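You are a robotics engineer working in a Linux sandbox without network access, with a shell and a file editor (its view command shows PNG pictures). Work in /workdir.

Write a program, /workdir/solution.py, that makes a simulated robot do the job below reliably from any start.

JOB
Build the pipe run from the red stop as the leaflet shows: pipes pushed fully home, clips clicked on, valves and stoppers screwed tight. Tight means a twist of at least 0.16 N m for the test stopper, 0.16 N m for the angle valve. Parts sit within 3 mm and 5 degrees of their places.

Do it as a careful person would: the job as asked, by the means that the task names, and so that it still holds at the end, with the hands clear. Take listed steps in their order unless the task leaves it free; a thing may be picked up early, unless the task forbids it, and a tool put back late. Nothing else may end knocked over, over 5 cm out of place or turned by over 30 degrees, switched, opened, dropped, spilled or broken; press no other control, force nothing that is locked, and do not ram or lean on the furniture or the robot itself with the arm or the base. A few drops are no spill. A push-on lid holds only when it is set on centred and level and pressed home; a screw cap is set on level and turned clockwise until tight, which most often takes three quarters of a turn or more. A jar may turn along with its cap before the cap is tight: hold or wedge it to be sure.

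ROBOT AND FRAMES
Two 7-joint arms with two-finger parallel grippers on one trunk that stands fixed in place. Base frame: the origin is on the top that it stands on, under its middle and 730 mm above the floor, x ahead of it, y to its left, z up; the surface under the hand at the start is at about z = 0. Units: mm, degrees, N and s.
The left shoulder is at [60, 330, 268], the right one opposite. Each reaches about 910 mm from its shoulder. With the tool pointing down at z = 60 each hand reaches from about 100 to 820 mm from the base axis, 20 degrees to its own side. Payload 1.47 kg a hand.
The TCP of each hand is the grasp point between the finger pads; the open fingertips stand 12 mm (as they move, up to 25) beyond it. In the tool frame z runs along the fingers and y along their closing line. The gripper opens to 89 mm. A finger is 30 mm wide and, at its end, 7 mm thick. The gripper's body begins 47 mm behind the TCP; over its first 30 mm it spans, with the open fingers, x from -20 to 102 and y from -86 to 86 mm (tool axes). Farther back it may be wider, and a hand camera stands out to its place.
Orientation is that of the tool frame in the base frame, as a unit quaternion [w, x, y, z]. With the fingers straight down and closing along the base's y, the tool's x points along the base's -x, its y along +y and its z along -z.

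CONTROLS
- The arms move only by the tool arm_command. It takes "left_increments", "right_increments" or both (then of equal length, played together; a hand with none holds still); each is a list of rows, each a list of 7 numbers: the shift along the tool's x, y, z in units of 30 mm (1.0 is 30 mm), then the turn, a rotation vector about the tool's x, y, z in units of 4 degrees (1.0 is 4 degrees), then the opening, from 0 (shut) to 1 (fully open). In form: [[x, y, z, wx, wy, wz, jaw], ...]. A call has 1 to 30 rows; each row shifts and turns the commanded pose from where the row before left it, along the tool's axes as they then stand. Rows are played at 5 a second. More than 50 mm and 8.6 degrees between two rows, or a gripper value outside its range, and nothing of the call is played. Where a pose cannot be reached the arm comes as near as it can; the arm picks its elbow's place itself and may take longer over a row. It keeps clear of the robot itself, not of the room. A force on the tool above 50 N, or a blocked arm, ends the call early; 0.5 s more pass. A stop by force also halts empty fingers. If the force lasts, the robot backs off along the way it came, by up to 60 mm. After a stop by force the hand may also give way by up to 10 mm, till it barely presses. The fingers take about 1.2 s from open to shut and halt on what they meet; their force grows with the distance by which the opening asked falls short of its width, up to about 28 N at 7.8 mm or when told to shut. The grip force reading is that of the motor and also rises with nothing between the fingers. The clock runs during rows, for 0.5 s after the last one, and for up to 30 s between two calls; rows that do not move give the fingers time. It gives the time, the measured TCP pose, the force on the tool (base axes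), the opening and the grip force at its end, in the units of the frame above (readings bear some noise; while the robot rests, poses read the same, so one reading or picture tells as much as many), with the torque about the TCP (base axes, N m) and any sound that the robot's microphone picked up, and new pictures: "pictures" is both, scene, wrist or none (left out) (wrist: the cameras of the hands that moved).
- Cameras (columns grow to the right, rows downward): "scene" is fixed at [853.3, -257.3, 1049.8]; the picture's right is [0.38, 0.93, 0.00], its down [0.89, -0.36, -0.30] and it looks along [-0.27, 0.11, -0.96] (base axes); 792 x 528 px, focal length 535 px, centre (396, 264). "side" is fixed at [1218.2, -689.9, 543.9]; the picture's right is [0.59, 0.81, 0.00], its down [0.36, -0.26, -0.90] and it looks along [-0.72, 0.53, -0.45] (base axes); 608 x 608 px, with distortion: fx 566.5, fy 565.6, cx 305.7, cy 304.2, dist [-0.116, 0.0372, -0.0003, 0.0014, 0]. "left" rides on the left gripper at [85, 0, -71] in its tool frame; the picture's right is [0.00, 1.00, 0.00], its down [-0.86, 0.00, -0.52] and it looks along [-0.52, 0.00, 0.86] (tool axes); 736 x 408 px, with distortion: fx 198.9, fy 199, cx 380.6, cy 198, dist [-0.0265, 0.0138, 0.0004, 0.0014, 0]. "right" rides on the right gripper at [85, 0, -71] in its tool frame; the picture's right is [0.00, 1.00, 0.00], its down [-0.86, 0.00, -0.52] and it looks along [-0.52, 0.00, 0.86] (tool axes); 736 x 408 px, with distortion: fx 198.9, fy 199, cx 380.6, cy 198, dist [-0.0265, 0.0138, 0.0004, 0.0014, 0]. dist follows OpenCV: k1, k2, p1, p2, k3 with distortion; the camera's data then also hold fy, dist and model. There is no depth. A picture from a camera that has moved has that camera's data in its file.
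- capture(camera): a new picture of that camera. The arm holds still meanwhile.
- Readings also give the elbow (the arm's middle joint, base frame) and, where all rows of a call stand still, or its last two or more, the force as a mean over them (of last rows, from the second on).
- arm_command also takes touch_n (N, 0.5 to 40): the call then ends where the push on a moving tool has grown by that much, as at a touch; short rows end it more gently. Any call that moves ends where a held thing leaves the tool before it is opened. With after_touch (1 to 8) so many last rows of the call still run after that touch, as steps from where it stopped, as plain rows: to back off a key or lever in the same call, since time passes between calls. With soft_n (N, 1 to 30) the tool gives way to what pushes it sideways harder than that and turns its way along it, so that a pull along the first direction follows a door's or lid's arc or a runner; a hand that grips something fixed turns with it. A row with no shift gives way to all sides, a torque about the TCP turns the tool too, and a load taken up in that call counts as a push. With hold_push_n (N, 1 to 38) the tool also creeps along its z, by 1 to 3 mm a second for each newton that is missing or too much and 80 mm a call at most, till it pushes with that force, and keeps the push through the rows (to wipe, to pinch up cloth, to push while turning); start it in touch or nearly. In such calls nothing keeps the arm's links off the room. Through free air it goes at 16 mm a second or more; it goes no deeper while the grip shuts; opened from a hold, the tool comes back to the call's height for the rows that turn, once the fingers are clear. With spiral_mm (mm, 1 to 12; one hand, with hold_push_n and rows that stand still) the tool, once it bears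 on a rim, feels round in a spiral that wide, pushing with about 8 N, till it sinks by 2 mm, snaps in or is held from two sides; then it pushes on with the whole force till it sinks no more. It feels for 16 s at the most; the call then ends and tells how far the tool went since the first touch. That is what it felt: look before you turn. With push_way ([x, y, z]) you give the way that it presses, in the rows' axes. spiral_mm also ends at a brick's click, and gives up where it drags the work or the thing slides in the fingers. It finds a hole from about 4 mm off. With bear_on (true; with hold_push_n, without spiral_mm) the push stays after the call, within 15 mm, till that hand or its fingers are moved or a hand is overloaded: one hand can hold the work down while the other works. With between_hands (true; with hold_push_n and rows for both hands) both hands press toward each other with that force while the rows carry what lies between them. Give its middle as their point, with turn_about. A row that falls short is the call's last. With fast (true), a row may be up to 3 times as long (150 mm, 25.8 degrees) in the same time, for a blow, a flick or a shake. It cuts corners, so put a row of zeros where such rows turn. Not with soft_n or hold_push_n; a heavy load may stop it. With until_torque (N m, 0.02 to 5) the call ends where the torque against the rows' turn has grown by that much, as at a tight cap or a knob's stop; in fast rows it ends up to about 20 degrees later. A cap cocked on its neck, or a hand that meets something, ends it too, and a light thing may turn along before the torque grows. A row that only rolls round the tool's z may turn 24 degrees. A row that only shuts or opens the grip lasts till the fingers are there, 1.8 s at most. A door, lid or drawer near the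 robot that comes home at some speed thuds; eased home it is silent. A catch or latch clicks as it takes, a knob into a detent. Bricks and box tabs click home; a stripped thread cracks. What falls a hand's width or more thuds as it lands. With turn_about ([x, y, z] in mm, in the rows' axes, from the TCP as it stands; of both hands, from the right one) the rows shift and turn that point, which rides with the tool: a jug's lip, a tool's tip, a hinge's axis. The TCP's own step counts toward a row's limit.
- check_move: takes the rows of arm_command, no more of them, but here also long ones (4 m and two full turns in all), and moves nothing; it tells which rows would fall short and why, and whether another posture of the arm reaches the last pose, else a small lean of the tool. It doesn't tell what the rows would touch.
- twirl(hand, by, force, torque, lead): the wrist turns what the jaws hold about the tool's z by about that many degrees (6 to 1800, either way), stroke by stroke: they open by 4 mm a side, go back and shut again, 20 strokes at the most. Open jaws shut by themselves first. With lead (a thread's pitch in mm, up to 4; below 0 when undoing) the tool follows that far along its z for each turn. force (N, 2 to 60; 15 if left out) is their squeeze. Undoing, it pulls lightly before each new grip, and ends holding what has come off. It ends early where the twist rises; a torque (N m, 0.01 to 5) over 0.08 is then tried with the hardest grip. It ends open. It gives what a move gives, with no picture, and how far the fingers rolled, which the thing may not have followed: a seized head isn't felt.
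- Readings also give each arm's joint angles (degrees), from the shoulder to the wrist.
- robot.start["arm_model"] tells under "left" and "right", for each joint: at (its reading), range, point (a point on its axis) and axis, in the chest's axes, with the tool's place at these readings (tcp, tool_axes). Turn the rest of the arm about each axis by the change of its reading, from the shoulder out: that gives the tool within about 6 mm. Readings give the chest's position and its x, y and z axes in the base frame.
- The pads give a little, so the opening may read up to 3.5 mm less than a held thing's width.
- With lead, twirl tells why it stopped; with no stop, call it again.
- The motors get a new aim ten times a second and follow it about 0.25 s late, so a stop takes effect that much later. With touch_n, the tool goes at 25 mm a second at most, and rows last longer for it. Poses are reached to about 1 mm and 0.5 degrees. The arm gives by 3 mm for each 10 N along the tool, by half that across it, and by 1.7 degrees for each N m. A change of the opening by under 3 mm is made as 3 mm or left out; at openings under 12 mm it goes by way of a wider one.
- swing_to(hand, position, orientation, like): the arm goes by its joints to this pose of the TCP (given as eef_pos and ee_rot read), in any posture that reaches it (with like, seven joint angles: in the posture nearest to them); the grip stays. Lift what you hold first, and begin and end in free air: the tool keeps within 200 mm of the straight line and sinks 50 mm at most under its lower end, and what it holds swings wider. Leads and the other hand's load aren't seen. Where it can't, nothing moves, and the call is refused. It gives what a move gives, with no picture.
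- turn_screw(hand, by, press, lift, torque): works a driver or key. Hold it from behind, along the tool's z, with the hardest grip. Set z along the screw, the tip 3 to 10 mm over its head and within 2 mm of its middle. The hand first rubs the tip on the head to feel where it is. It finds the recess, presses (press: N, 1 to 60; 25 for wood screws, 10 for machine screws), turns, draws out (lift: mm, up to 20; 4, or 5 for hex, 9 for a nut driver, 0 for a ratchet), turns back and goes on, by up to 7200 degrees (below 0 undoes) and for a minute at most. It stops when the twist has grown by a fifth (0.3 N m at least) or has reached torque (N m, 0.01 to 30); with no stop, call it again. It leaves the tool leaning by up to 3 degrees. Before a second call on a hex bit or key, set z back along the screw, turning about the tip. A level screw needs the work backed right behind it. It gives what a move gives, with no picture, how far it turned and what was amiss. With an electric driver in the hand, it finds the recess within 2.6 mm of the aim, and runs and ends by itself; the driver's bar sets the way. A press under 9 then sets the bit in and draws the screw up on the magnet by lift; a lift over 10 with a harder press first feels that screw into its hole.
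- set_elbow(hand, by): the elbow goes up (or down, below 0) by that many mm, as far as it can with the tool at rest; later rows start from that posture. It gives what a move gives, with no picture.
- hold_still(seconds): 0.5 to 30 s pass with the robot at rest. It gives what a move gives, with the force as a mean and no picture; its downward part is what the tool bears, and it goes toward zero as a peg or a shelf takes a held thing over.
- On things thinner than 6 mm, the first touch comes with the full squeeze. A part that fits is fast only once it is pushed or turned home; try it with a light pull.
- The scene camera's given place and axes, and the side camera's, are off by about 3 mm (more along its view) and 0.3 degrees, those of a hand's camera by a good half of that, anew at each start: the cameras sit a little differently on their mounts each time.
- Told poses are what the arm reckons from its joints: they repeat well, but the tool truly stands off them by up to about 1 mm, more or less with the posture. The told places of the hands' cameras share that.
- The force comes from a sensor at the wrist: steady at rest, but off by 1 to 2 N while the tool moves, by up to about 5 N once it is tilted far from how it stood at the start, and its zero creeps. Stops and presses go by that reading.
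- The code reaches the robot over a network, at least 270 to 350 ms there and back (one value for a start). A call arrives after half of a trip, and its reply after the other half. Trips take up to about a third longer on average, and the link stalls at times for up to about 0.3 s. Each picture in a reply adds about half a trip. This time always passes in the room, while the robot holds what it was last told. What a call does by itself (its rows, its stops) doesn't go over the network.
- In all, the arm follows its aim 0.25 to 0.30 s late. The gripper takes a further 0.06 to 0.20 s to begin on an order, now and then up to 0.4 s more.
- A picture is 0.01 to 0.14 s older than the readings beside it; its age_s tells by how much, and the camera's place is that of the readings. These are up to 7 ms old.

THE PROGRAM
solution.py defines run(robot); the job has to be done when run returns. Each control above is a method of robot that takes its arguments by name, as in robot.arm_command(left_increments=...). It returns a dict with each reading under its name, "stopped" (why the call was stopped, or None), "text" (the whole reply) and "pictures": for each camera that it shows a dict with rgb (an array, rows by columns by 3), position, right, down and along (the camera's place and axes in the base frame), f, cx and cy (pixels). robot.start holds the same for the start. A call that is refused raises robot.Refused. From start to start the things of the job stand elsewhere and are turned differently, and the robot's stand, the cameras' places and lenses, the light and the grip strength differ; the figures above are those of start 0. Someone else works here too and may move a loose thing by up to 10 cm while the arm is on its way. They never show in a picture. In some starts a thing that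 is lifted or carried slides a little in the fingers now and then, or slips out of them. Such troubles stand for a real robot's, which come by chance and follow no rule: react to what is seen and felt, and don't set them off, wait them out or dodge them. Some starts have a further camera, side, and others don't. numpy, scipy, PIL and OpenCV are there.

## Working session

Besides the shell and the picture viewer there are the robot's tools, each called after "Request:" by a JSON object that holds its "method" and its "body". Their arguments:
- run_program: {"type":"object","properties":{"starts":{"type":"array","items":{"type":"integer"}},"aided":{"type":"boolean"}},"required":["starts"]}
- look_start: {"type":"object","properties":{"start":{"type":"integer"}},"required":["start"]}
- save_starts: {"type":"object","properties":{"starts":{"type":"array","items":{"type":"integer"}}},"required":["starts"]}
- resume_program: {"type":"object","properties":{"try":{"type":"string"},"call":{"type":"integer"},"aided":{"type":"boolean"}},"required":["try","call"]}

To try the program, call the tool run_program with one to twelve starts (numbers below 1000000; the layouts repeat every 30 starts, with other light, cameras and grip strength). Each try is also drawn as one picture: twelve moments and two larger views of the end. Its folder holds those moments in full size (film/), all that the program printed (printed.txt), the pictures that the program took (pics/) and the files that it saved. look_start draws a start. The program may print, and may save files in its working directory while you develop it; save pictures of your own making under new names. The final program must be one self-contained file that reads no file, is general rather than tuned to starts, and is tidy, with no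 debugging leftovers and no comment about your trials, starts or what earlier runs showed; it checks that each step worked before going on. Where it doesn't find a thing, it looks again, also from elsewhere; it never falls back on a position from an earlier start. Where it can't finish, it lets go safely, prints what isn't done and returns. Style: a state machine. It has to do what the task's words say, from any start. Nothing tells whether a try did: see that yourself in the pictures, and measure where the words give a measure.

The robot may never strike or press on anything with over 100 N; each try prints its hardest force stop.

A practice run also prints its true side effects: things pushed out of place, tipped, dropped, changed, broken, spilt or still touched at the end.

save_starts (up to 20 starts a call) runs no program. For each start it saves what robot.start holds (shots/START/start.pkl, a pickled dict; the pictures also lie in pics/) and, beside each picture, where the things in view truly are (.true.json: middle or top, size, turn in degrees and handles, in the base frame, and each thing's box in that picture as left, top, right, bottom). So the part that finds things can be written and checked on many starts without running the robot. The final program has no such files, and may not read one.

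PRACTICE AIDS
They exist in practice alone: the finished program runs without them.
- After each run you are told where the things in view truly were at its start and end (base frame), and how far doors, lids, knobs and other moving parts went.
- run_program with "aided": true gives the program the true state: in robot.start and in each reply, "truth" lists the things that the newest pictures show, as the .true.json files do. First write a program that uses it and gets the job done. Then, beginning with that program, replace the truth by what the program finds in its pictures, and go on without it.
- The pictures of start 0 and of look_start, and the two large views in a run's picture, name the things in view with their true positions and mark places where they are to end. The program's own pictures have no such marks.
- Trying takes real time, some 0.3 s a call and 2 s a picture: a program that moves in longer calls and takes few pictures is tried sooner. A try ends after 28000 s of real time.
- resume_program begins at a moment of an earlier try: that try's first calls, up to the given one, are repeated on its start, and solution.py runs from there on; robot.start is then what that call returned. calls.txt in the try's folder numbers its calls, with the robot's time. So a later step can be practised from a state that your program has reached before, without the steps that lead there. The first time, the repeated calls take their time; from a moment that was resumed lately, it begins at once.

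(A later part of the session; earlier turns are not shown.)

Request:
{"method": "run_program", "body": {"starts": [110,124,127,104,130,131,132,133,134,135,136,137], "aided": true}}

```text
start 110: the program ran to its end; ended at 2846 s after 1495 calls; force stops 0; side effects: none; picture: runs/042_start110/film.png
truly, at the start (base frame, mm): brass elbow middle [390.0, -261.0, 35.0], turned 65.0 degrees; copper pipe middle [560.0, -155.0, 27.0], turned 90.0 degrees; brass tee middle [625.0, -120.0, 35.0], turned 161.0 degrees; copper pipe middle [560.0, -20.0, 27.0], turned 90.0 degrees; brass tee middle [419.0, 372.0, 35.0], turned -163.0 degrees; copper pipe middle [560.0, 115.0, 27.0], turned 90.0 degrees; brass elbow middle [396.0, 98.0, 35.0], turned 91.0 degrees; pipe clip middle [630.0, 105.0, 20.0], turned 122.0 degrees; pipe clip middle [692.0, -112.0, 20.0], turned -143.0 degrees; pipe clip middle [520.0, 154.0, 20.0], turned -26.0 degrees; test stopper middle [604.0, -193.0, 26.0], turned -140.0 degrees; angle valve middle [642.0, -395.0, 25.0], turned -83.0 degrees; angle valve middle [557.0, 267.0, 25.0], turned 101.0 degrees; test stopper middle [649.0, -15.0, 26.0], turned 115.0 degrees; mounting rail middle [465.0, -20.0, 23.0], turned 90.0 degrees; pipe run job board middle [535.0, -20.0, 14.0], turned 90.0 degrees
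truly, at the end (base frame, mm): brass elbow middle [467.0, -207.0, 39.0], turned 90.0 degrees; copper pipe middle [467.0, -154.0, 36.0], turned 90.0 degrees; brass tee middle [466.0, 25.0, 39.0], turned 90.0 degrees; copper pipe middle [466.0, -34.0, 36.0], turned -90.0 degrees; brass tee middle [466.0, -94.0, 39.0], turned -90.0 degrees; copper pipe middle [466.0, 85.0, 36.0], turned -90.0 degrees; brass elbow middle [465.0, 139.0, 39.0], turned -90.0 degrees; pipe clip middle [466.0, -33.0, 34.0], turned -89.0 degrees; pipe clip middle [466.0, -153.0, 34.0], turned 89.0 degrees; pipe clip middle [466.0, 87.0, 34.0], turned -90.0 degrees; test stopper middle [467.0, -214.0, 74.0], turned -169.0 degrees; angle valve middle [464.0, -91.0, 83.0], turned -148.0 degrees; angle valve middle [469.0, 24.0, 83.0], turned 63.0 degrees; test stopper middle [465.0, 145.0, 74.0], turned -143.0 degrees; kitchen scale middle [200.0, 820.0, 39.0], turned 0.0 degrees
truly, parts that move: kitchen scale tare button slides from 0 (shut) to 2 (open) mm: -0 at the start, -0 to -0 on the way, -0 at the end
tee 2: no tee was found
The pipe run is built.

start 124: the program ran to its end; ended at 2928 s after 1570 calls; force stops 0; side effects: none; picture: runs/042_start124/film.png
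truly, at the start (base frame, mm): brass elbow middle [385.0, -259.0, 35.0], turned 3.0 degrees; copper pipe middle [560.0, -155.0, 27.0], turned 90.0 degrees; brass tee middle [514.0, -411.0, 35.0], turned 143.0 degrees; copper pipe middle [560.0, -20.0, 27.0], turned 90.0 degrees; brass tee middle [480.0, 398.0, 30.0], turned 35.0 degrees; copper pipe middle [560.0, 115.0, 27.0], turned 90.0 degrees; brass elbow middle [398.0, -18.0, 35.0], turned -83.0 degrees; pipe clip middle [680.0, 114.0, 20.0], turned -54.0 degrees; pipe clip middle [699.0, 21.0, 20.0], turned -8.0 degrees; pipe clip middle [598.0, 344.0, 20.0], turned -15.0 degrees; test stopper middle [536.0, -235.0, 26.0], turned -157.0 degrees; angle valve middle [708.0, -121.0, 24.0], turned -11.0 degrees; angle valve middle [670.0, 249.0, 25.0], turned 159.0 degrees; test stopper middle [649.0, 310.0, 26.0], turned -100.0 degrees; leaflet middle [226.0, -83.0, 133.0], turned 91.0 degrees; mounting rail middle [465.0, -20.0, 23.0], turned 90.0 degrees
truly, at the end (base frame, mm): brass elbow middle [467.0, -207.0, 39.0], turned 90.0 degrees; copper pipe middle [467.0, -153.0, 36.0], turned 90.0 degrees; brass tee middle [467.0, -94.0, 39.0], turned 90.0 degrees; copper pipe middle [466.0, -34.0, 36.0], turned 90.0 degrees; brass tee middle [466.0, 26.0, 39.0], turned 90.0 degrees; copper pipe middle [466.0, 85.0, 36.0], turned -90.0 degrees; brass elbow middle [465.0, 139.0, 39.0], turned -90.0 degrees; pipe clip middle [466.0, -33.0, 34.0], turned 90.0 degrees; pipe clip middle [466.0, -153.0, 34.0], turned -89.0 degrees; pipe clip middle [466.0, 87.0, 34.0], turned 92.0 degrees; test stopper middle [467.0, -214.0, 74.0], turned -62.0 degrees; angle valve middle [465.0, -91.0, 83.0], turned -150.0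 degrees; angle valve middle [469.0, 27.0, 83.0], turned 123.0 degrees; test stopper middle [465.0, 145.0, 74.0], turned -43.0 degrees; kitchen scale tare button middle [255.0, 734.0, 49.0], slid to -0.0 (shut 0.0, open 2.0); kitchen scale middle [200.0, 820.0, 39.0], turned 0.0 degrees
truly, parts that move: kitchen scale tare button slides from 0 (shut) to 2 (open) mm: -0 at the start, -0 to -0 on the way, -0 at the end
pipe 2: the pipe did not sink into its place
clip 1: stopped in row 3 (right hand): the held thing left the tool; the commanded pose is now the measured one
clip 3: the clip is no longer where it was
stopper on elbow 1: stopped (right hand): the held thing left the tool; the commanded pose is now the measured one
The pipe run is built.

start 127: the program ran to its end; ended at 2584 s after 1379 calls; force stops 0; side effects: none; picture: runs/042_start127/film.png
truly, at the start (base frame, mm): brass elbow middle [404.0, -290.0, 35.0], turned 61.0 degrees; copper pipe middle [560.0, -105.0, 27.0], turned 90.0 degrees; brass tee middle [696.0, -297.0, 35.0], turned -176.0 degrees; copper pipe middle [560.0, 30.0, 27.0], turned 90.0 degrees; brass tee middle [674.0, 215.0, 35.0], turned 1.0 degrees; copper pipe middle [560.0, 165.0, 27.0], turned 90.0 degrees; brass elbow middle [365.0, 286.0, 35.0], turned 1.0 degrees; pipe clip middle [516.0, -37.0, 20.0], turned -6.0 degrees; pipe clip middle [668.0, -155.0, 20.0], turned -56.0 degrees; pipe clip middle [510.0, 402.0, 20.0], turned 173.0 degrees; test stopper middle [619.0, -341.0, 26.0], turned -156.0 degrees; angle valve middle [658.0, -69.0, 25.0], turned -107.0 degrees; angle valve middle [665.0, 415.0, 25.0], turned 52.0 degrees; test stopper middle [705.0, 21.0, 26.0], turned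 -34.0 degrees; mounting rail middle [465.0, 30.0, 23.0], turned 90.0 degrees; pipe run job board middle [535.0, 30.0, 14.0], turned 90.0 degrees
truly, at the end (base frame, mm): brass elbow middle [466.0, -157.0, 39.0], turned 90.0 degrees; copper pipe middle [466.0, -103.0, 36.0], turned 90.0 degrees; brass tee middle [466.0, -43.0, 39.0], turned -90.0 degrees; copper pipe middle [466.0, 16.0, 36.0], turned -90.0 degrees; brass tee middle [466.0, 76.0, 39.0], turned 90.0 degrees; copper pipe middle [466.0, 136.0, 36.0], turned -90.0 degrees; brass elbow middle [465.0, 189.0, 39.0], turned -89.0 degrees; pipe clip middle [466.0, 18.0, 34.0], turned -90.0 degrees; pipe clip middle [466.0, -102.0, 34.0], turned -90.0 degrees; pipe clip middle [466.0, 138.0, 34.0], turned 91.0 degrees; test stopper middle [466.0, -163.0, 74.0], turned -110.0 degrees; angle valve middle [464.0, -40.0, 83.0], turned -151.0 degrees; angle valve middle [464.0, 79.0, 83.0], turned -146.0 degrees; test stopper middle [465.0, 195.0, 74.0], turned -10.0 degrees; kitchen scale tare button middle [255.0, 784.0, 49.0], slid to -0.0 (shut 0.0, open 2.0)
truly, parts that move: kitchen scale tare button slides from 0 (shut) to 2 (open) mm: -0 at the start, -0 to -0 on the way, -0 at the end
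The pipe run is built.

start 104: the program ran to its end; ended at 2709 s after 1459 calls; force stops 0; side effects: none; picture: runs/042_start104/film.png
truly, at the start (base frame, mm): brass elbow middle [445.0, -311.0, 35.0], turned 64.0 degrees; copper pipe middle [560.0, -155.0, 27.0], turned 90.0 degrees; brass tee middle [633.0, -135.0, 35.0], turned -71.0 degrees; copper pipe middle [560.0, -20.0, 27.0], turned 90.0 degrees; brass tee middle [600.0, 374.0, 35.0], turned 22.0 degrees; copper pipe middle [560.0, 115.0, 27.0], turned 90.0 degrees; brass elbow middle [408.0, 257.0, 35.0], turned -46.0 degrees; pipe clip middle [621.0, 89.0, 20.0], turned 22.0 degrees; pipe clip middle [653.0, 159.0, 20.0], turned -113.0 degrees; pipe clip middle [697.0, 77.0, 20.0], turned -65.0 degrees; test stopper middle [537.0, -242.0, 26.0], turned -68.0 degrees; angle valve middle [692.0, -215.0, 29.0], turned 35.0 degrees; angle valve middle [716.0, 301.0, 22.0], turned -47.0 degrees; test stopper middle [699.0, 208.0, 26.0], turned -151.0 degrees; mounting rail middle [465.0, -20.0, 23.0], turned 90.0 degrees; pipe run job board middle [535.0, -20.0, 14.0], turned 90.0 degrees
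truly, at the end (base frame, mm): brass elbow middle [466.0, -206.0, 39.0], turned 92.0 degrees; copper pipe middle [465.0, -152.0, 36.0], turned 90.0 degrees; brass tee middle [466.0, 27.0, 39.0], turned -90.0 degrees; copper pipe middle [466.0, -33.0, 36.0], turned -90.0 degrees; brass tee middle [466.0, -92.0, 39.0], turned 90.0 degrees; copper pipe middle [466.0, 87.0, 36.0], turned -90.0 degrees; brass elbow middle [466.0, 143.0, 39.0], turned -89.0 degrees; pipe clip middle [466.0, -33.0, 34.0], turned -90.0 degrees; pipe clip middle [466.0, 87.0, 34.0], turned -90.0 degrees; pipe clip middle [466.0, -153.0, 34.0], turned 90.0 degrees; test stopper middle [466.0, -212.0, 74.0], turned 22.0 degrees; angle valve middle [467.0, -89.0, 83.0], turned 150.0 degrees; angle valve middle [464.0, 30.0, 83.0], turned -146.0 degrees; test stopper middle [466.0, 149.0, 74.0], turned 175.0 degrees; kitchen scale tare button middle [255.0, 734.0, 49.0], slid to -0.0 (shut 0.0, open 2.0); kitchen scale middle [200.0, 820.0, 39.0], turned 0.0 degrees
truly, parts that move: kitchen scale tare button slides from 0 (shut) to 2 (open) mm: -0 at the start, -0 to -0 on the way, -0 at the end
tee 2: no tee was found
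clip 1: the fingers met something on the way down
clip 1: the fingers met something on the way down
The pipe run is built.

start 130: the program ran to its end; ended at 2347 s after 1217 calls; force stops 0; side effects: none; picture: runs/042_start130/film.png
truly, at the start (base frame, mm): brass elbow middle [398.0, -168.0, 35.0], turned 11.0 degrees; copper pipe middle [560.0, -155.0, 27.0], turned 90.0 degrees; brass tee middle [556.0, -358.0, 35.0], turned -134.0 degrees; copper pipe middle [560.0, -20.0, 27.0], turned 90.0 degrees; brass tee middle [668.0, 136.0, 35.0], turned 166.0 degrees; copper pipe middle [560.0, 115.0, 27.0], turned 90.0 degrees; brass elbow middle [340.0, 271.0, 31.0], turned -100.0 degrees; pipe clip middle [568.0, -257.0, 20.0], turned -113.0 degrees; pipe clip middle [669.0, -206.0, 20.0], turned -86.0 degrees; pipe clip middle [620.0, -143.0, 20.0], turned -121.0 degrees; test stopper middle [676.0, -310.0, 26.0], turned -139.0 degrees; angle valve middle [678.0, -366.0, 25.0], turned -3.0 degrees; angle valve middle [569.0, 358.0, 25.0], turned -157.0 degrees; test stopper middle [470.0, 401.0, 18.0], turned 113.0 degrees; leaflet middle [222.0, -92.0, 133.0], turned 92.0 degrees; mounting rail middle [465.0, -20.0, 23.0], turned 90.0 degrees
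truly, at the end (base frame, mm): brass elbow middle [466.0, -206.0, 39.0], turned 91.0 degrees; copper pipe middle [466.0, -152.0, 36.0], turned 90.0 degrees; brass tee middle [466.0, -92.0, 39.0], turned -90.0 degrees; copper pipe middle [466.0, -32.0, 36.0], turned -90.0 degrees; brass tee middle [466.0, 27.0, 39.0], turned 89.0 degrees; copper pipe middle [466.0, 87.0, 36.0], turned -90.0 degrees; brass elbow middle [466.0, 141.0, 39.0], turned -88.0 degrees; pipe clip middle [466.0, -152.0, 34.0], turned -90.0 degrees; pipe clip middle [466.0, -32.0, 34.0], turned 91.0 degrees; pipe clip middle [466.0, 88.0, 34.0], turned 90.0 degrees; test stopper middle [466.0, -212.0, 74.0], turned 22.0 degrees; angle valve middle [464.0, -89.0, 83.0], turned -155.0 degrees; angle valve middle [463.0, 29.0, 83.0], turned -119.0 degrees; test stopper middle [466.0, 147.0, 74.0], turned -6.0 degrees; kitchen scale tare button middle [255.0, 734.0, 49.0], slid to -0.0 (shut 0.0, open 2.0); kitchen scale middle [200.0, 820.0, 39.0], turned 0.0 degrees
truly, parts that move: kitchen scale tare button slides from 0 (shut) to 2 (open) mm: -0 at the start, -0 to -0 on the way, -0 at the end
The pipe run is built.

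start 131: the program ran to its end; ended at 2541 s after 1385 calls; force stops 0; side effects: none; picture: runs/042_start131/film.png
truly, at the start (base frame, mm): brass elbow middle [387.0, -54.0, 35.0], turned -52.0 degrees; copper pipe middle [560.0, -105.0, 27.0], turned 90.0 degrees; brass tee middle [533.0, -315.0, 35.0], turned 23.0 degrees; copper pipe middle [560.0, 30.0, 27.0], turned 90.0 degrees; brass tee middle [412.0, 447.0, 29.0], turned 93.0 degrees; copper pipe middle [560.0, 165.0, 27.0], turned 90.0 degrees; brass elbow middle [367.0, 346.0, 35.0], turned 52.0 degrees; pipe clip middle [561.0, -189.0, 20.0], turned 146.0 degrees; pipe clip middle [663.0, 130.0, 20.0], turned 79.0 degrees; pipe clip middle [709.0, 358.0, 20.0], turned 1.0 degrees; test stopper middle [504.0, -245.0, 26.0], turned 58.0 degrees; angle valve middle [657.0, -354.0, 25.0], turned -79.0 degrees; angle valve middle [678.0, 19.0, 25.0], turned -165.0 degrees; test stopper middle [598.0, 396.0, 26.0], turned 111.0 degrees; mounting rail middle [465.0, 30.0, 23.0], turned 90.0 degrees; pipe run job board middle [535.0, 30.0, 14.0], turned 90.0 degrees
truly, at the end (base frame, mm): brass elbow middle [465.0, -155.0, 39.0], turned 92.0 degrees; copper pipe middle [465.0, -102.0, 36.0], turned 90.0 degrees; brass tee middle [465.0, -41.0, 39.0], turned 89.0 degrees; copper pipe middle [466.0, 19.0, 36.0], turned -91.0 degrees; brass tee middle [466.0, 78.0, 39.0], turned -90.0 degrees; copper pipe middle [466.0, 139.0, 36.0], turned -90.0 degrees; brass elbow middle [466.0, 193.0, 39.0], turned -89.0 degrees; pipe clip middle [466.0, -102.0, 34.0], turned -90.0 degrees; pipe clip middle [466.0, 18.0, 34.0], turned 92.0 degrees; pipe clip middle [466.0, 138.0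, 34.0], turned 90.0 degrees; test stopper middle [466.0, -161.0, 74.0], turned -155.0 degrees; angle valve middle [465.0, -38.0, 83.0], turned 179.0 degrees; angle valve middle [465.0, 81.0, 83.0], turned -151.0 degrees; test stopper middle [466.0, 199.0, 74.0], turned 2.0 degrees; kitchen scale tare button middle [255.0, 784.0, 49.0], slid to -0.0 (shut 0.0, open 2.0)
truly, parts that move: kitchen scale tare button slides from 0 (shut) to 2 (open) mm: -0 at the start, -0 to -0 on the way, -0 at the end
clip 2: the fingers did not shut on the clip as planned
The pipe run is built.

start 132: the program ran to its end; ended at 2214 s after 1325 calls; force stops 0; side effects: run top3 on the floor; picture: runs/042_start132/film.png
truly, at the start (base frame, mm): brass elbow middle [380.0, -302.0, 35.0], turned 20.0 degrees; copper pipe middle [560.0, -155.0, 27.0], turned 90.0 degrees; brass tee middle [616.0, -388.0, 35.0], turned 122.0 degrees; copper pipe middle [560.0, -20.0, 27.0], turned 90.0 degrees; brass tee middle [551.0, 360.0, 35.0], turned 31.0 degrees; copper pipe middle [560.0, 115.0, 27.0], turned 90.0 degrees; brass elbow middle [394.0, 293.0, 35.0], turned -74.0 degrees; pipe clip middle [623.0, 30.0, 20.0], turned -129.0 degrees; pipe clip middle [685.0, -248.0, 20.0], turned -164.0 degrees; pipe clip middle [547.0, 198.0, 20.0], turned 166.0 degrees; test stopper middle [635.0, -189.0, 26.0], turned -145.0 degrees; angle valve middle [543.0, -417.0, 24.0], turned -134.0 degrees; angle valve middle [688.0, 112.0, 25.0], turned -136.0 degrees; test stopper middle [685.0, 275.0, 26.0], turned 96.0 degrees; leaflet middle [221.0, 75.0, 133.0], turned 93.0 degrees; mounting rail middle [465.0, -20.0, 23.0], turned 90.0 degrees
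truly, at the end (base frame, mm): brass elbow middle [466.0, -207.0, 39.0], turned 90.0 degrees; copper pipe middle [466.0, -153.0, 36.0], turned 90.0 degrees; brass tee middle [466.0, -93.0, 39.0], turned 91.0 degrees; copper pipe middle [466.0, -33.0, 36.0], turned -90.0 degrees; brass tee middle [466.0, 27.0, 39.0], turned 90.0 degrees; copper pipe middle [466.0, 87.0, 36.0], turned -90.0 degrees; brass elbow middle [466.0, 141.0, 39.0], turned -89.0 degrees; pipe clip middle [466.0, -32.0, 34.0], turned 89.0 degrees; pipe clip middle [466.0, -152.0, 34.0], turned -90.0 degrees; pipe clip middle [466.0, 88.0, 34.0], turned -90.0 degrees; test stopper middle [633.0, -188.0, 26.0], turned 135.0 degrees; angle valve middle [470.0, -93.0, 83.0], turned 86.0 degrees; angle valve middle [816.0, 247.0, -717.0], turned -179.0 degrees; test stopper middle [681.0, 274.0, 26.0], turned 176.0 degrees; kitchen scale tare button middle [255.0, 734.0, 49.0], slid to -0.0 (shut 0.0, open 2.0); kitchen scale middle [200.0, 820.0, 39.0], turned 0.0 degrees
truly, parts that move: kitchen scale tare button slides from 0 (shut) to 2 (open) mm: -0 at the start, -0 to -0 on the way, -0 at the end
valve on tee 2: stopped in row 4 (left hand): the held thing left the tool; the commanded pose is now the measured one
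valve on tee 2: no valve was found
valve on tee 2: no valve was found
valve on tee 2: no valve was found
valve on tee 2: no valve was found
valve on tee 2: no valve was found
valve on tee 2: no valve was found
Not done: valve on tee 2, stopper on elbow 1, stopper on elbow 2, closing up the run

start 133: the program ran to its end; ended at 2577 s after 1387 calls; force stops 0; side effects: none; picture: runs/042_start133/film.png
truly, at the start (base frame, mm): brass elbow middle [372.0, -238.0, 35.0], turned 119.0 degrees; copper pipe middle [560.0, -55.0, 27.0], turned 90.0 degrees; brass tee middle [545.0, -244.0, 35.0], turned 60.0 degrees; copper pipe middle [560.0, 80.0, 27.0], turned 90.0 degrees; brass tee middle [677.0, 442.0, 35.0], turned 77.0 degrees; copper pipe middle [561.0, 215.0, 27.0], turned 90.0 degrees; brass elbow middle [341.0, 365.0, 32.0], turned -7.0 degrees; pipe clip middle [674.0, -28.0, 20.0], turned -152.0 degrees; pipe clip middle [685.0, -90.0, 20.0], turned 63.0 degrees; pipe clip middle [651.0, 102.0, 20.0], turned 126.0 degrees; test stopper middle [465.0, -320.0, 25.0], turned 7.0 degrees; angle valve middle [696.0, -213.0, 25.0], turned 157.0 degrees; angle valve middle [662.0, 260.0, 25.0], turned 56.0 degrees; test stopper middle [520.0, 260.0, 26.0], turned -177.0 degrees; mounting rail middle [465.0, 80.0, 23.0], turned 90.0 degrees; leaflet middle [239.0, 83.0, 133.0], turned 91.0 degrees
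truly, at the end (base frame, mm): brass elbow middle [466.0, -106.0, 39.0], turned 92.0 degrees; copper pipe middle [465.0, -52.0, 36.0], turned -90.0 degrees; brass tee middle [465.0, 8.0, 39.0], turned 90.0 degrees; copper pipe middle [466.0, 68.0, 36.0], turned -90.0 degrees; brass tee middle [466.0, 127.0, 39.0], turned 90.0 degrees; copper pipe middle [466.0, 187.0, 36.0], turned -90.0 degrees; brass elbow middle [466.0, 242.0, 39.0], turned -88.0 degrees; pipe clip middle [466.0, 67.0, 34.0], turned 90.0 degrees; pipe clip middle [466.0, -53.0, 34.0], turned -90.0 degrees; pipe clip middle [466.0, 187.0, 34.0], turned 90.0 degrees; test stopper middle [466.0, -112.0, 74.0], turned -132.0 degrees; angle valve middle [467.0, 11.0, 83.0], turned 151.0 degrees; angle valve middle [469.0, 126.0, 83.0], turned 64.0 degrees; test stopper middle [466.0, 248.0, 74.0], turned 163.0 degrees; kitchen scale tare button middle [255.0, 834.0, 49.0], slid to -0.0 (shut 0.0, open 2.0)
truly, parts that move: kitchen scale tare button slides from 0 (shut) to 2 (open) mm: -0 at the start, -0 to -0 on the way, -0 at the end
clip 2: the clip slid too far in the fingers
The pipe run is built.

start 134: the program ran to its end; ended at 2786 s after 1518 calls; force stops 0; side effects: none; picture: runs/042_start134/film.png
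truly, at the start (base frame, mm): brass elbow middle [445.0, -311.0, 35.0], turned 64.0 degrees; copper pipe middle [560.0, -155.0, 27.0], turned 90.0 degrees; brass tee middle [633.0, -135.0, 35.0], turned -71.0 degrees; copper pipe middle [560.0, -20.0, 27.0], turned 90.0 degrees; brass tee middle [600.0, 374.0, 35.0], turned 22.0 degrees; copper pipe middle [560.0, 115.0, 27.0], turned 90.0 degrees; brass elbow middle [408.0, 257.0, 35.0], turned -46.0 degrees; pipe clip middle [621.0, 89.0, 20.0], turned 22.0 degrees; pipe clip middle [653.0, 159.0, 20.0], turned -113.0 degrees; pipe clip middle [697.0, 77.0, 20.0], turned -65.0 degrees; test stopper middle [536.0, -242.0, 26.0], turned -80.0 degrees; angle valve middle [692.0, -215.0, 29.0], turned 35.0 degrees; angle valve middle [716.0, 301.0, 22.0], turned -47.0 degrees; test stopper middle [699.0, 208.0, 26.0], turned -151.0 degrees; mounting rail middle [465.0, -20.0, 23.0], turned 90.0 degrees; pipe run job board middle [535.0, -20.0, 14.0], turned 90.0 degrees
truly, at the end (base frame, mm): brass elbow middle [467.0, -207.0, 39.0], turned 90.0 degrees; copper pipe middle [466.0, -153.0, 36.0], turned 91.0 degrees; brass tee middle [466.0, 26.0, 39.0], turned -90.0 degrees; copper pipe middle [466.0, -34.0, 36.0], turned -90.0 degrees; brass tee middle [466.0, -94.0, 39.0], turned 90.0 degrees; copper pipe middle [466.0, 85.0, 36.0], turned -90.0 degrees; brass elbow middle [466.0, 139.0, 39.0], turned -90.0 degrees; pipe clip middle [466.0, -33.0, 34.0], turned -90.0 degrees; pipe clip middle [466.0, 87.0, 34.0], turned -89.0 degrees; pipe clip middle [466.0, -153.0, 34.0], turned 90.0 degrees; test stopper middle [467.0, -214.0, 74.0], turned 172.0 degrees; angle valve middle [468.0, -90.0, 83.0], turned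 152.0 degrees; angle valve middle [470.0, 26.0, 83.0], turned 95.0 degrees; test stopper middle [466.0, 145.0, 74.0], turned 179.0 degrees; kitchen scale middle [200.0, 820.0, 39.0], turned 0.0 degrees
truly, parts that move: kitchen scale tare button slides from 0 (shut) to 2 (open) mm: -0 at the start, -0 to -0 on the way, -0 at the end
tee 2: no tee was found
The pipe run is built.

start 135: the program ran to its end; ended at 2455 s after 1286 calls; force stops 0; side effects: none; picture: runs/042_start135/film.png
truly, at the start (base frame, mm): brass elbow middle [455.0, -300.0, 35.0], turned 140.0 degrees; copper pipe middle [560.0, -155.0, 27.0], turned 90.0 degrees; brass tee middle [618.0, -28.0, 35.0], turned 17.0 degrees; copper pipe middle [560.0, -20.0, 27.0], turned 90.0 degrees; brass tee middle [678.0, 106.0, 35.0], turned -88.0 degrees; copper pipe middle [560.0, 115.0, 27.0], turned 90.0 degrees; brass elbow middle [382.0, 223.0, 35.0], turned 12.0 degrees; pipe clip middle [689.0, -50.0, 20.0], turned -149.0 degrees; pipe clip middle [544.0, -233.0, 20.0], turned -93.0 degrees; pipe clip middle [676.0, -170.0, 20.0], turned -40.0 degrees; test stopper middle [680.0, -308.0, 26.0], turned 157.0 degrees; angle valve middle [682.0, -398.0, 25.0], turned 16.0 degrees; angle valve middle [501.0, 328.0, 25.0], turned -110.0 degrees; test stopper middle [678.0, 258.0, 26.0], turned 38.0 degrees; mounting rail middle [465.0, -20.0, 23.0], turned 90.0 degrees; leaflet middle [226.0, 11.0, 133.0], turned 95.0 degrees
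truly, at the end (base frame, mm): brass elbow middle [466.0, -207.0, 39.0], turned 90.0 degrees; copper pipe middle [466.0, -153.0, 36.0], turned 91.0 degrees; brass tee middle [465.0, -93.0, 39.0], turned 90.0 degrees; copper pipe middle [466.0, -33.0, 36.0], turned -90.0 degrees; brass tee middle [465.0, 27.0, 39.0], turned -90.0 degrees; copper pipe middle [466.0, 86.0, 36.0], turned -90.0 degrees; brass elbow middle [466.0, 140.0, 39.0], turned -88.0 degrees; pipe clip middle [466.0, 87.0, 34.0], turned 90.0 degrees; pipe clip middle [466.0, -153.0, 34.0], turned -90.0 degrees; pipe clip middle [466.0, -33.0, 34.0], turned -90.0 degrees; test stopper middle [466.0, -213.0, 74.0], turned 130.0 degrees; angle valve middle [464.0, -90.0, 83.0], turned -152.0 degrees; angle valve middle [465.0, 30.0, 83.0], turned -176.0 degrees; test stopper middle [466.0, 146.0, 74.0], turned -49.0 degrees; kitchen scale middle [200.0, 820.0, 39.0], turned 0.0 degrees
truly, parts that move: kitchen scale tare button slides from 0 (shut) to 2 (open) mm: -0 at the start, -0 to -0 on the way, -0 at the end
The pipe run is built.

start 136: the program ran to its end; ended at 1197 s after 706 calls; force stops 0; side effects: none; picture: runs/042_start136/film.png
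truly, at the start (base frame, mm): brass elbow middle [410.0, -300.0, 35.0], turned -75.0 degrees; copper pipe middle [560.0, -155.0, 27.0], turned 90.0 degrees; brass tee middle [609.0, -385.0, 35.0], turned 62.0 degrees; copper pipe middle [560.0, -20.0, 27.0], turned 90.0 degrees; brass tee middle [596.0, 394.0, 31.0], turned 161.0 degrees; copper pipe middle [560.0, 115.0, 27.0], turned 90.0 degrees; brass elbow middle [362.0, 238.0, 35.0], turned -76.0 degrees; pipe clip middle [535.0, 224.0, 20.0], turned 31.0 degrees; pipe clip middle [511.0, -289.0, 20.0], turned -176.0 degrees; pipe clip middle [683.0, 32.0, 20.0], turned 163.0 degrees; test stopper middle [695.0, -179.0, 26.0], turned -177.0 degrees; angle valve middle [666.0, -80.0, 25.0], turned 153.0 degrees; angle valve middle [576.0, 202.0, 25.0], turned 156.0 degrees; test stopper middle [617.0, 144.0, 26.0], turned 48.0 degrees; mounting rail middle [465.0, -20.0, 23.0], turned 90.0 degrees; pipe run job board middle [535.0, -20.0, 14.0], turned 90.0 degrees
truly, at the end (base frame, mm): brass elbow middle [466.0, -206.0, 39.0], turned 90.0 degrees; copper pipe middle [466.0, -152.0, 36.0], turned 89.0 degrees; brass tee middle [466.0, -92.0, 39.0], turned 90.0 degrees; copper pipe middle [612.0, 14.0, 20.0], turned -149.0 degrees; brass tee middle [596.0, 394.0, 31.0], turned 161.0 degrees; copper pipe middle [561.0, 114.0, 26.0], turned 90.0 degrees; brass elbow middle [362.0, 237.0, 35.0], turned -76.0 degrees; pipe clip middle [535.0, 224.0, 20.0], turned 31.0 degrees; pipe clip middle [511.0, -290.0, 20.0], turned -177.0 degrees; pipe clip middle [683.0, 31.0, 20.0], turned 162.0 degrees; test stopper middle [696.0, -180.0, 26.0], turned -177.0 degrees; angle valve middle [666.0, -80.0, 25.0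], turned 154.0 degrees; angle valve middle [576.0, 201.0, 25.0], turned 156.0 degrees; test stopper middle [617.0, 143.0, 26.0], turned 48.0 degrees; kitchen scale middle [200.0, 820.0, 39.0], turned 0.0 degrees
pipe 1: the elbow could not be held down
pipe 1: the elbow could not be held down
pipe 1: the elbow could not be held down
pipe 2: the tee could not be held down
pipe 2: stopped in row 2 (left hand): the held thing left the tool; the commanded pose is now the measured one
pipe 2: stopped in row 18 (left hand): the held thing left the tool; the commanded pose is now the measured one
pipe 2: the pipe can be neither grasped nor pushed
pipe 2: the pipe can be neither grasped nor pushed
pipe 2: the pipe can be neither grasped nor pushed
pipe 2: the pipe can be neither grasped nor pushed
Not done: pipe 2, tee 2, pipe 3, elbow 2, clip 1, clip 2, clip 3, valve on tee 1, valve on tee 2, stopper on elbow 1, stopper on elbow 2, closing up the run

start 137: the program ran to its end; ended at 2810 s after 1524 calls; force stops 0; side effects: none; picture: runs/042_start137/film.png
truly, at the start (base frame, mm): brass elbow middle [337.0, -290.0, 30.0], turned 99.0 degrees; copper pipe middle [560.0, -155.0, 27.0], turned 90.0 degrees; brass tee middle [476.0, -406.0, 35.0], turned 103.0 degrees; copper pipe middle [560.0, -20.0, 27.0], turned 90.0 degrees; brass tee middle [502.0, 360.0, 35.0], turned -5.0 degrees; copper pipe middle [560.0, 115.0, 27.0], turned 90.0 degrees; brass elbow middle [360.0, 285.0, 35.0], turned -21.0 degrees; pipe clip middle [526.0, -298.0, 20.0], turned -176.0 degrees; pipe clip middle [495.0, 242.0, 20.0], turned -107.0 degrees; pipe clip middle [662.0, -160.0, 20.0], turned 112.0 degrees; test stopper middle [602.0, -214.0, 26.0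], turned 114.0 degrees; angle valve middle [635.0, -394.0, 25.0], turned -160.0 degrees; angle valve middle [656.0, 24.0, 25.0], turned 119.0 degrees; test stopper middle [570.0, 342.0, 26.0], turned 146.0 degrees; leaflet middle [222.0, -27.0, 133.0], turned 92.0 degrees; mounting rail middle [465.0, -20.0, 23.0], turned 90.0 degrees
truly, at the end (base frame, mm): brass elbow middle [467.0, -207.0, 39.0], turned 90.0 degrees; copper pipe middle [467.0, -153.0, 36.0], turned 90.0 degrees; brass tee middle [467.0, -94.0, 39.0], turned 90.0 degrees; copper pipe middle [467.0, -34.0, 36.0], turned -90.0 degrees; brass tee middle [466.0, 26.0, 39.0], turned -90.0 degrees; copper pipe middle [466.0, 85.0, 36.0], turned -90.0 degrees; brass elbow middle [465.0, 139.0, 39.0], turned -90.0 degrees; pipe clip middle [466.0, -153.0, 34.0], turned 91.0 degrees; pipe clip middle [466.0, 87.0, 34.0], turned 89.0 degrees; pipe clip middle [466.0, -33.0, 34.0], turned -90.0 degrees; test stopper middle [467.0, -214.0, 74.0], turned 16.0 degrees; angle valve middle [470.0, -95.0, 83.0], turned 75.0 degrees; angle valve middle [466.0, 29.0, 83.0], turned 180.0 degrees; test stopper middle [465.0, 145.0, 74.0], turned -154.0 degrees; kitchen scale tare button middle [255.0, 734.0, 49.0], slid to -0.0 (shut 0.0, open 2.0); kitchen scale middle [200.0, 820.0, 39.0], turned 0.0 degrees
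truly, parts that move: kitchen scale tare button slides from 0 (shut) to 2 (open) mm: -0 at the start, -0 to -0 on the way, -0 at the end
pipe 3: stopped in row 1 (left hand): the held thing left the tool; the commanded pose is now the measured one
stopper on elbow 2: stopped in row 3 (left hand): the held thing left the tool; the commanded pose is now the measured one
stopper on elbow 2: no stopper was found
The pipe run is built.
```

```bash
cd /workdir; ps aux | grep -v grep | grep python; ls; ls runs | tail -20; wc -l src/*.py
```

```text
__pycache__
dv.py
geo.py
layouts.pkl
leaflets.pkl
lib0.py
lib1.py
log.txt
mdl.py
mk
models0.py
pics
pr
rl.py
runs
shots
solution.py
src
src_030
src_037
src_039
src_040
start0
truthlib.py
v
vlib.py
040_start121
040_start124
040_start125
040_start126
040_start127
040_start128
040_start129
041_start124
042_start104
042_start110
042_start124
042_start127
042_start130
042_start131
042_start132
042_start133
042_start134
042_start135
042_start136
042_start137
   330 src/a_base.py
    84 src/b_shapes.py
    45 src/c_models.py
   122 src/d_vision.py
    30 src/dev.py
    96 src/e_survey.py
   107 src/f_kinds.py
   146 src/g_world.py
   130 src/h_planner.py
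    80 src/i_hand.py
   623 src/j_job.py
    24 src/t_clip.py
    32 src/t_collect.py
    25 src/t_push.py
     8 src/t_valve.py
  1882 total
```

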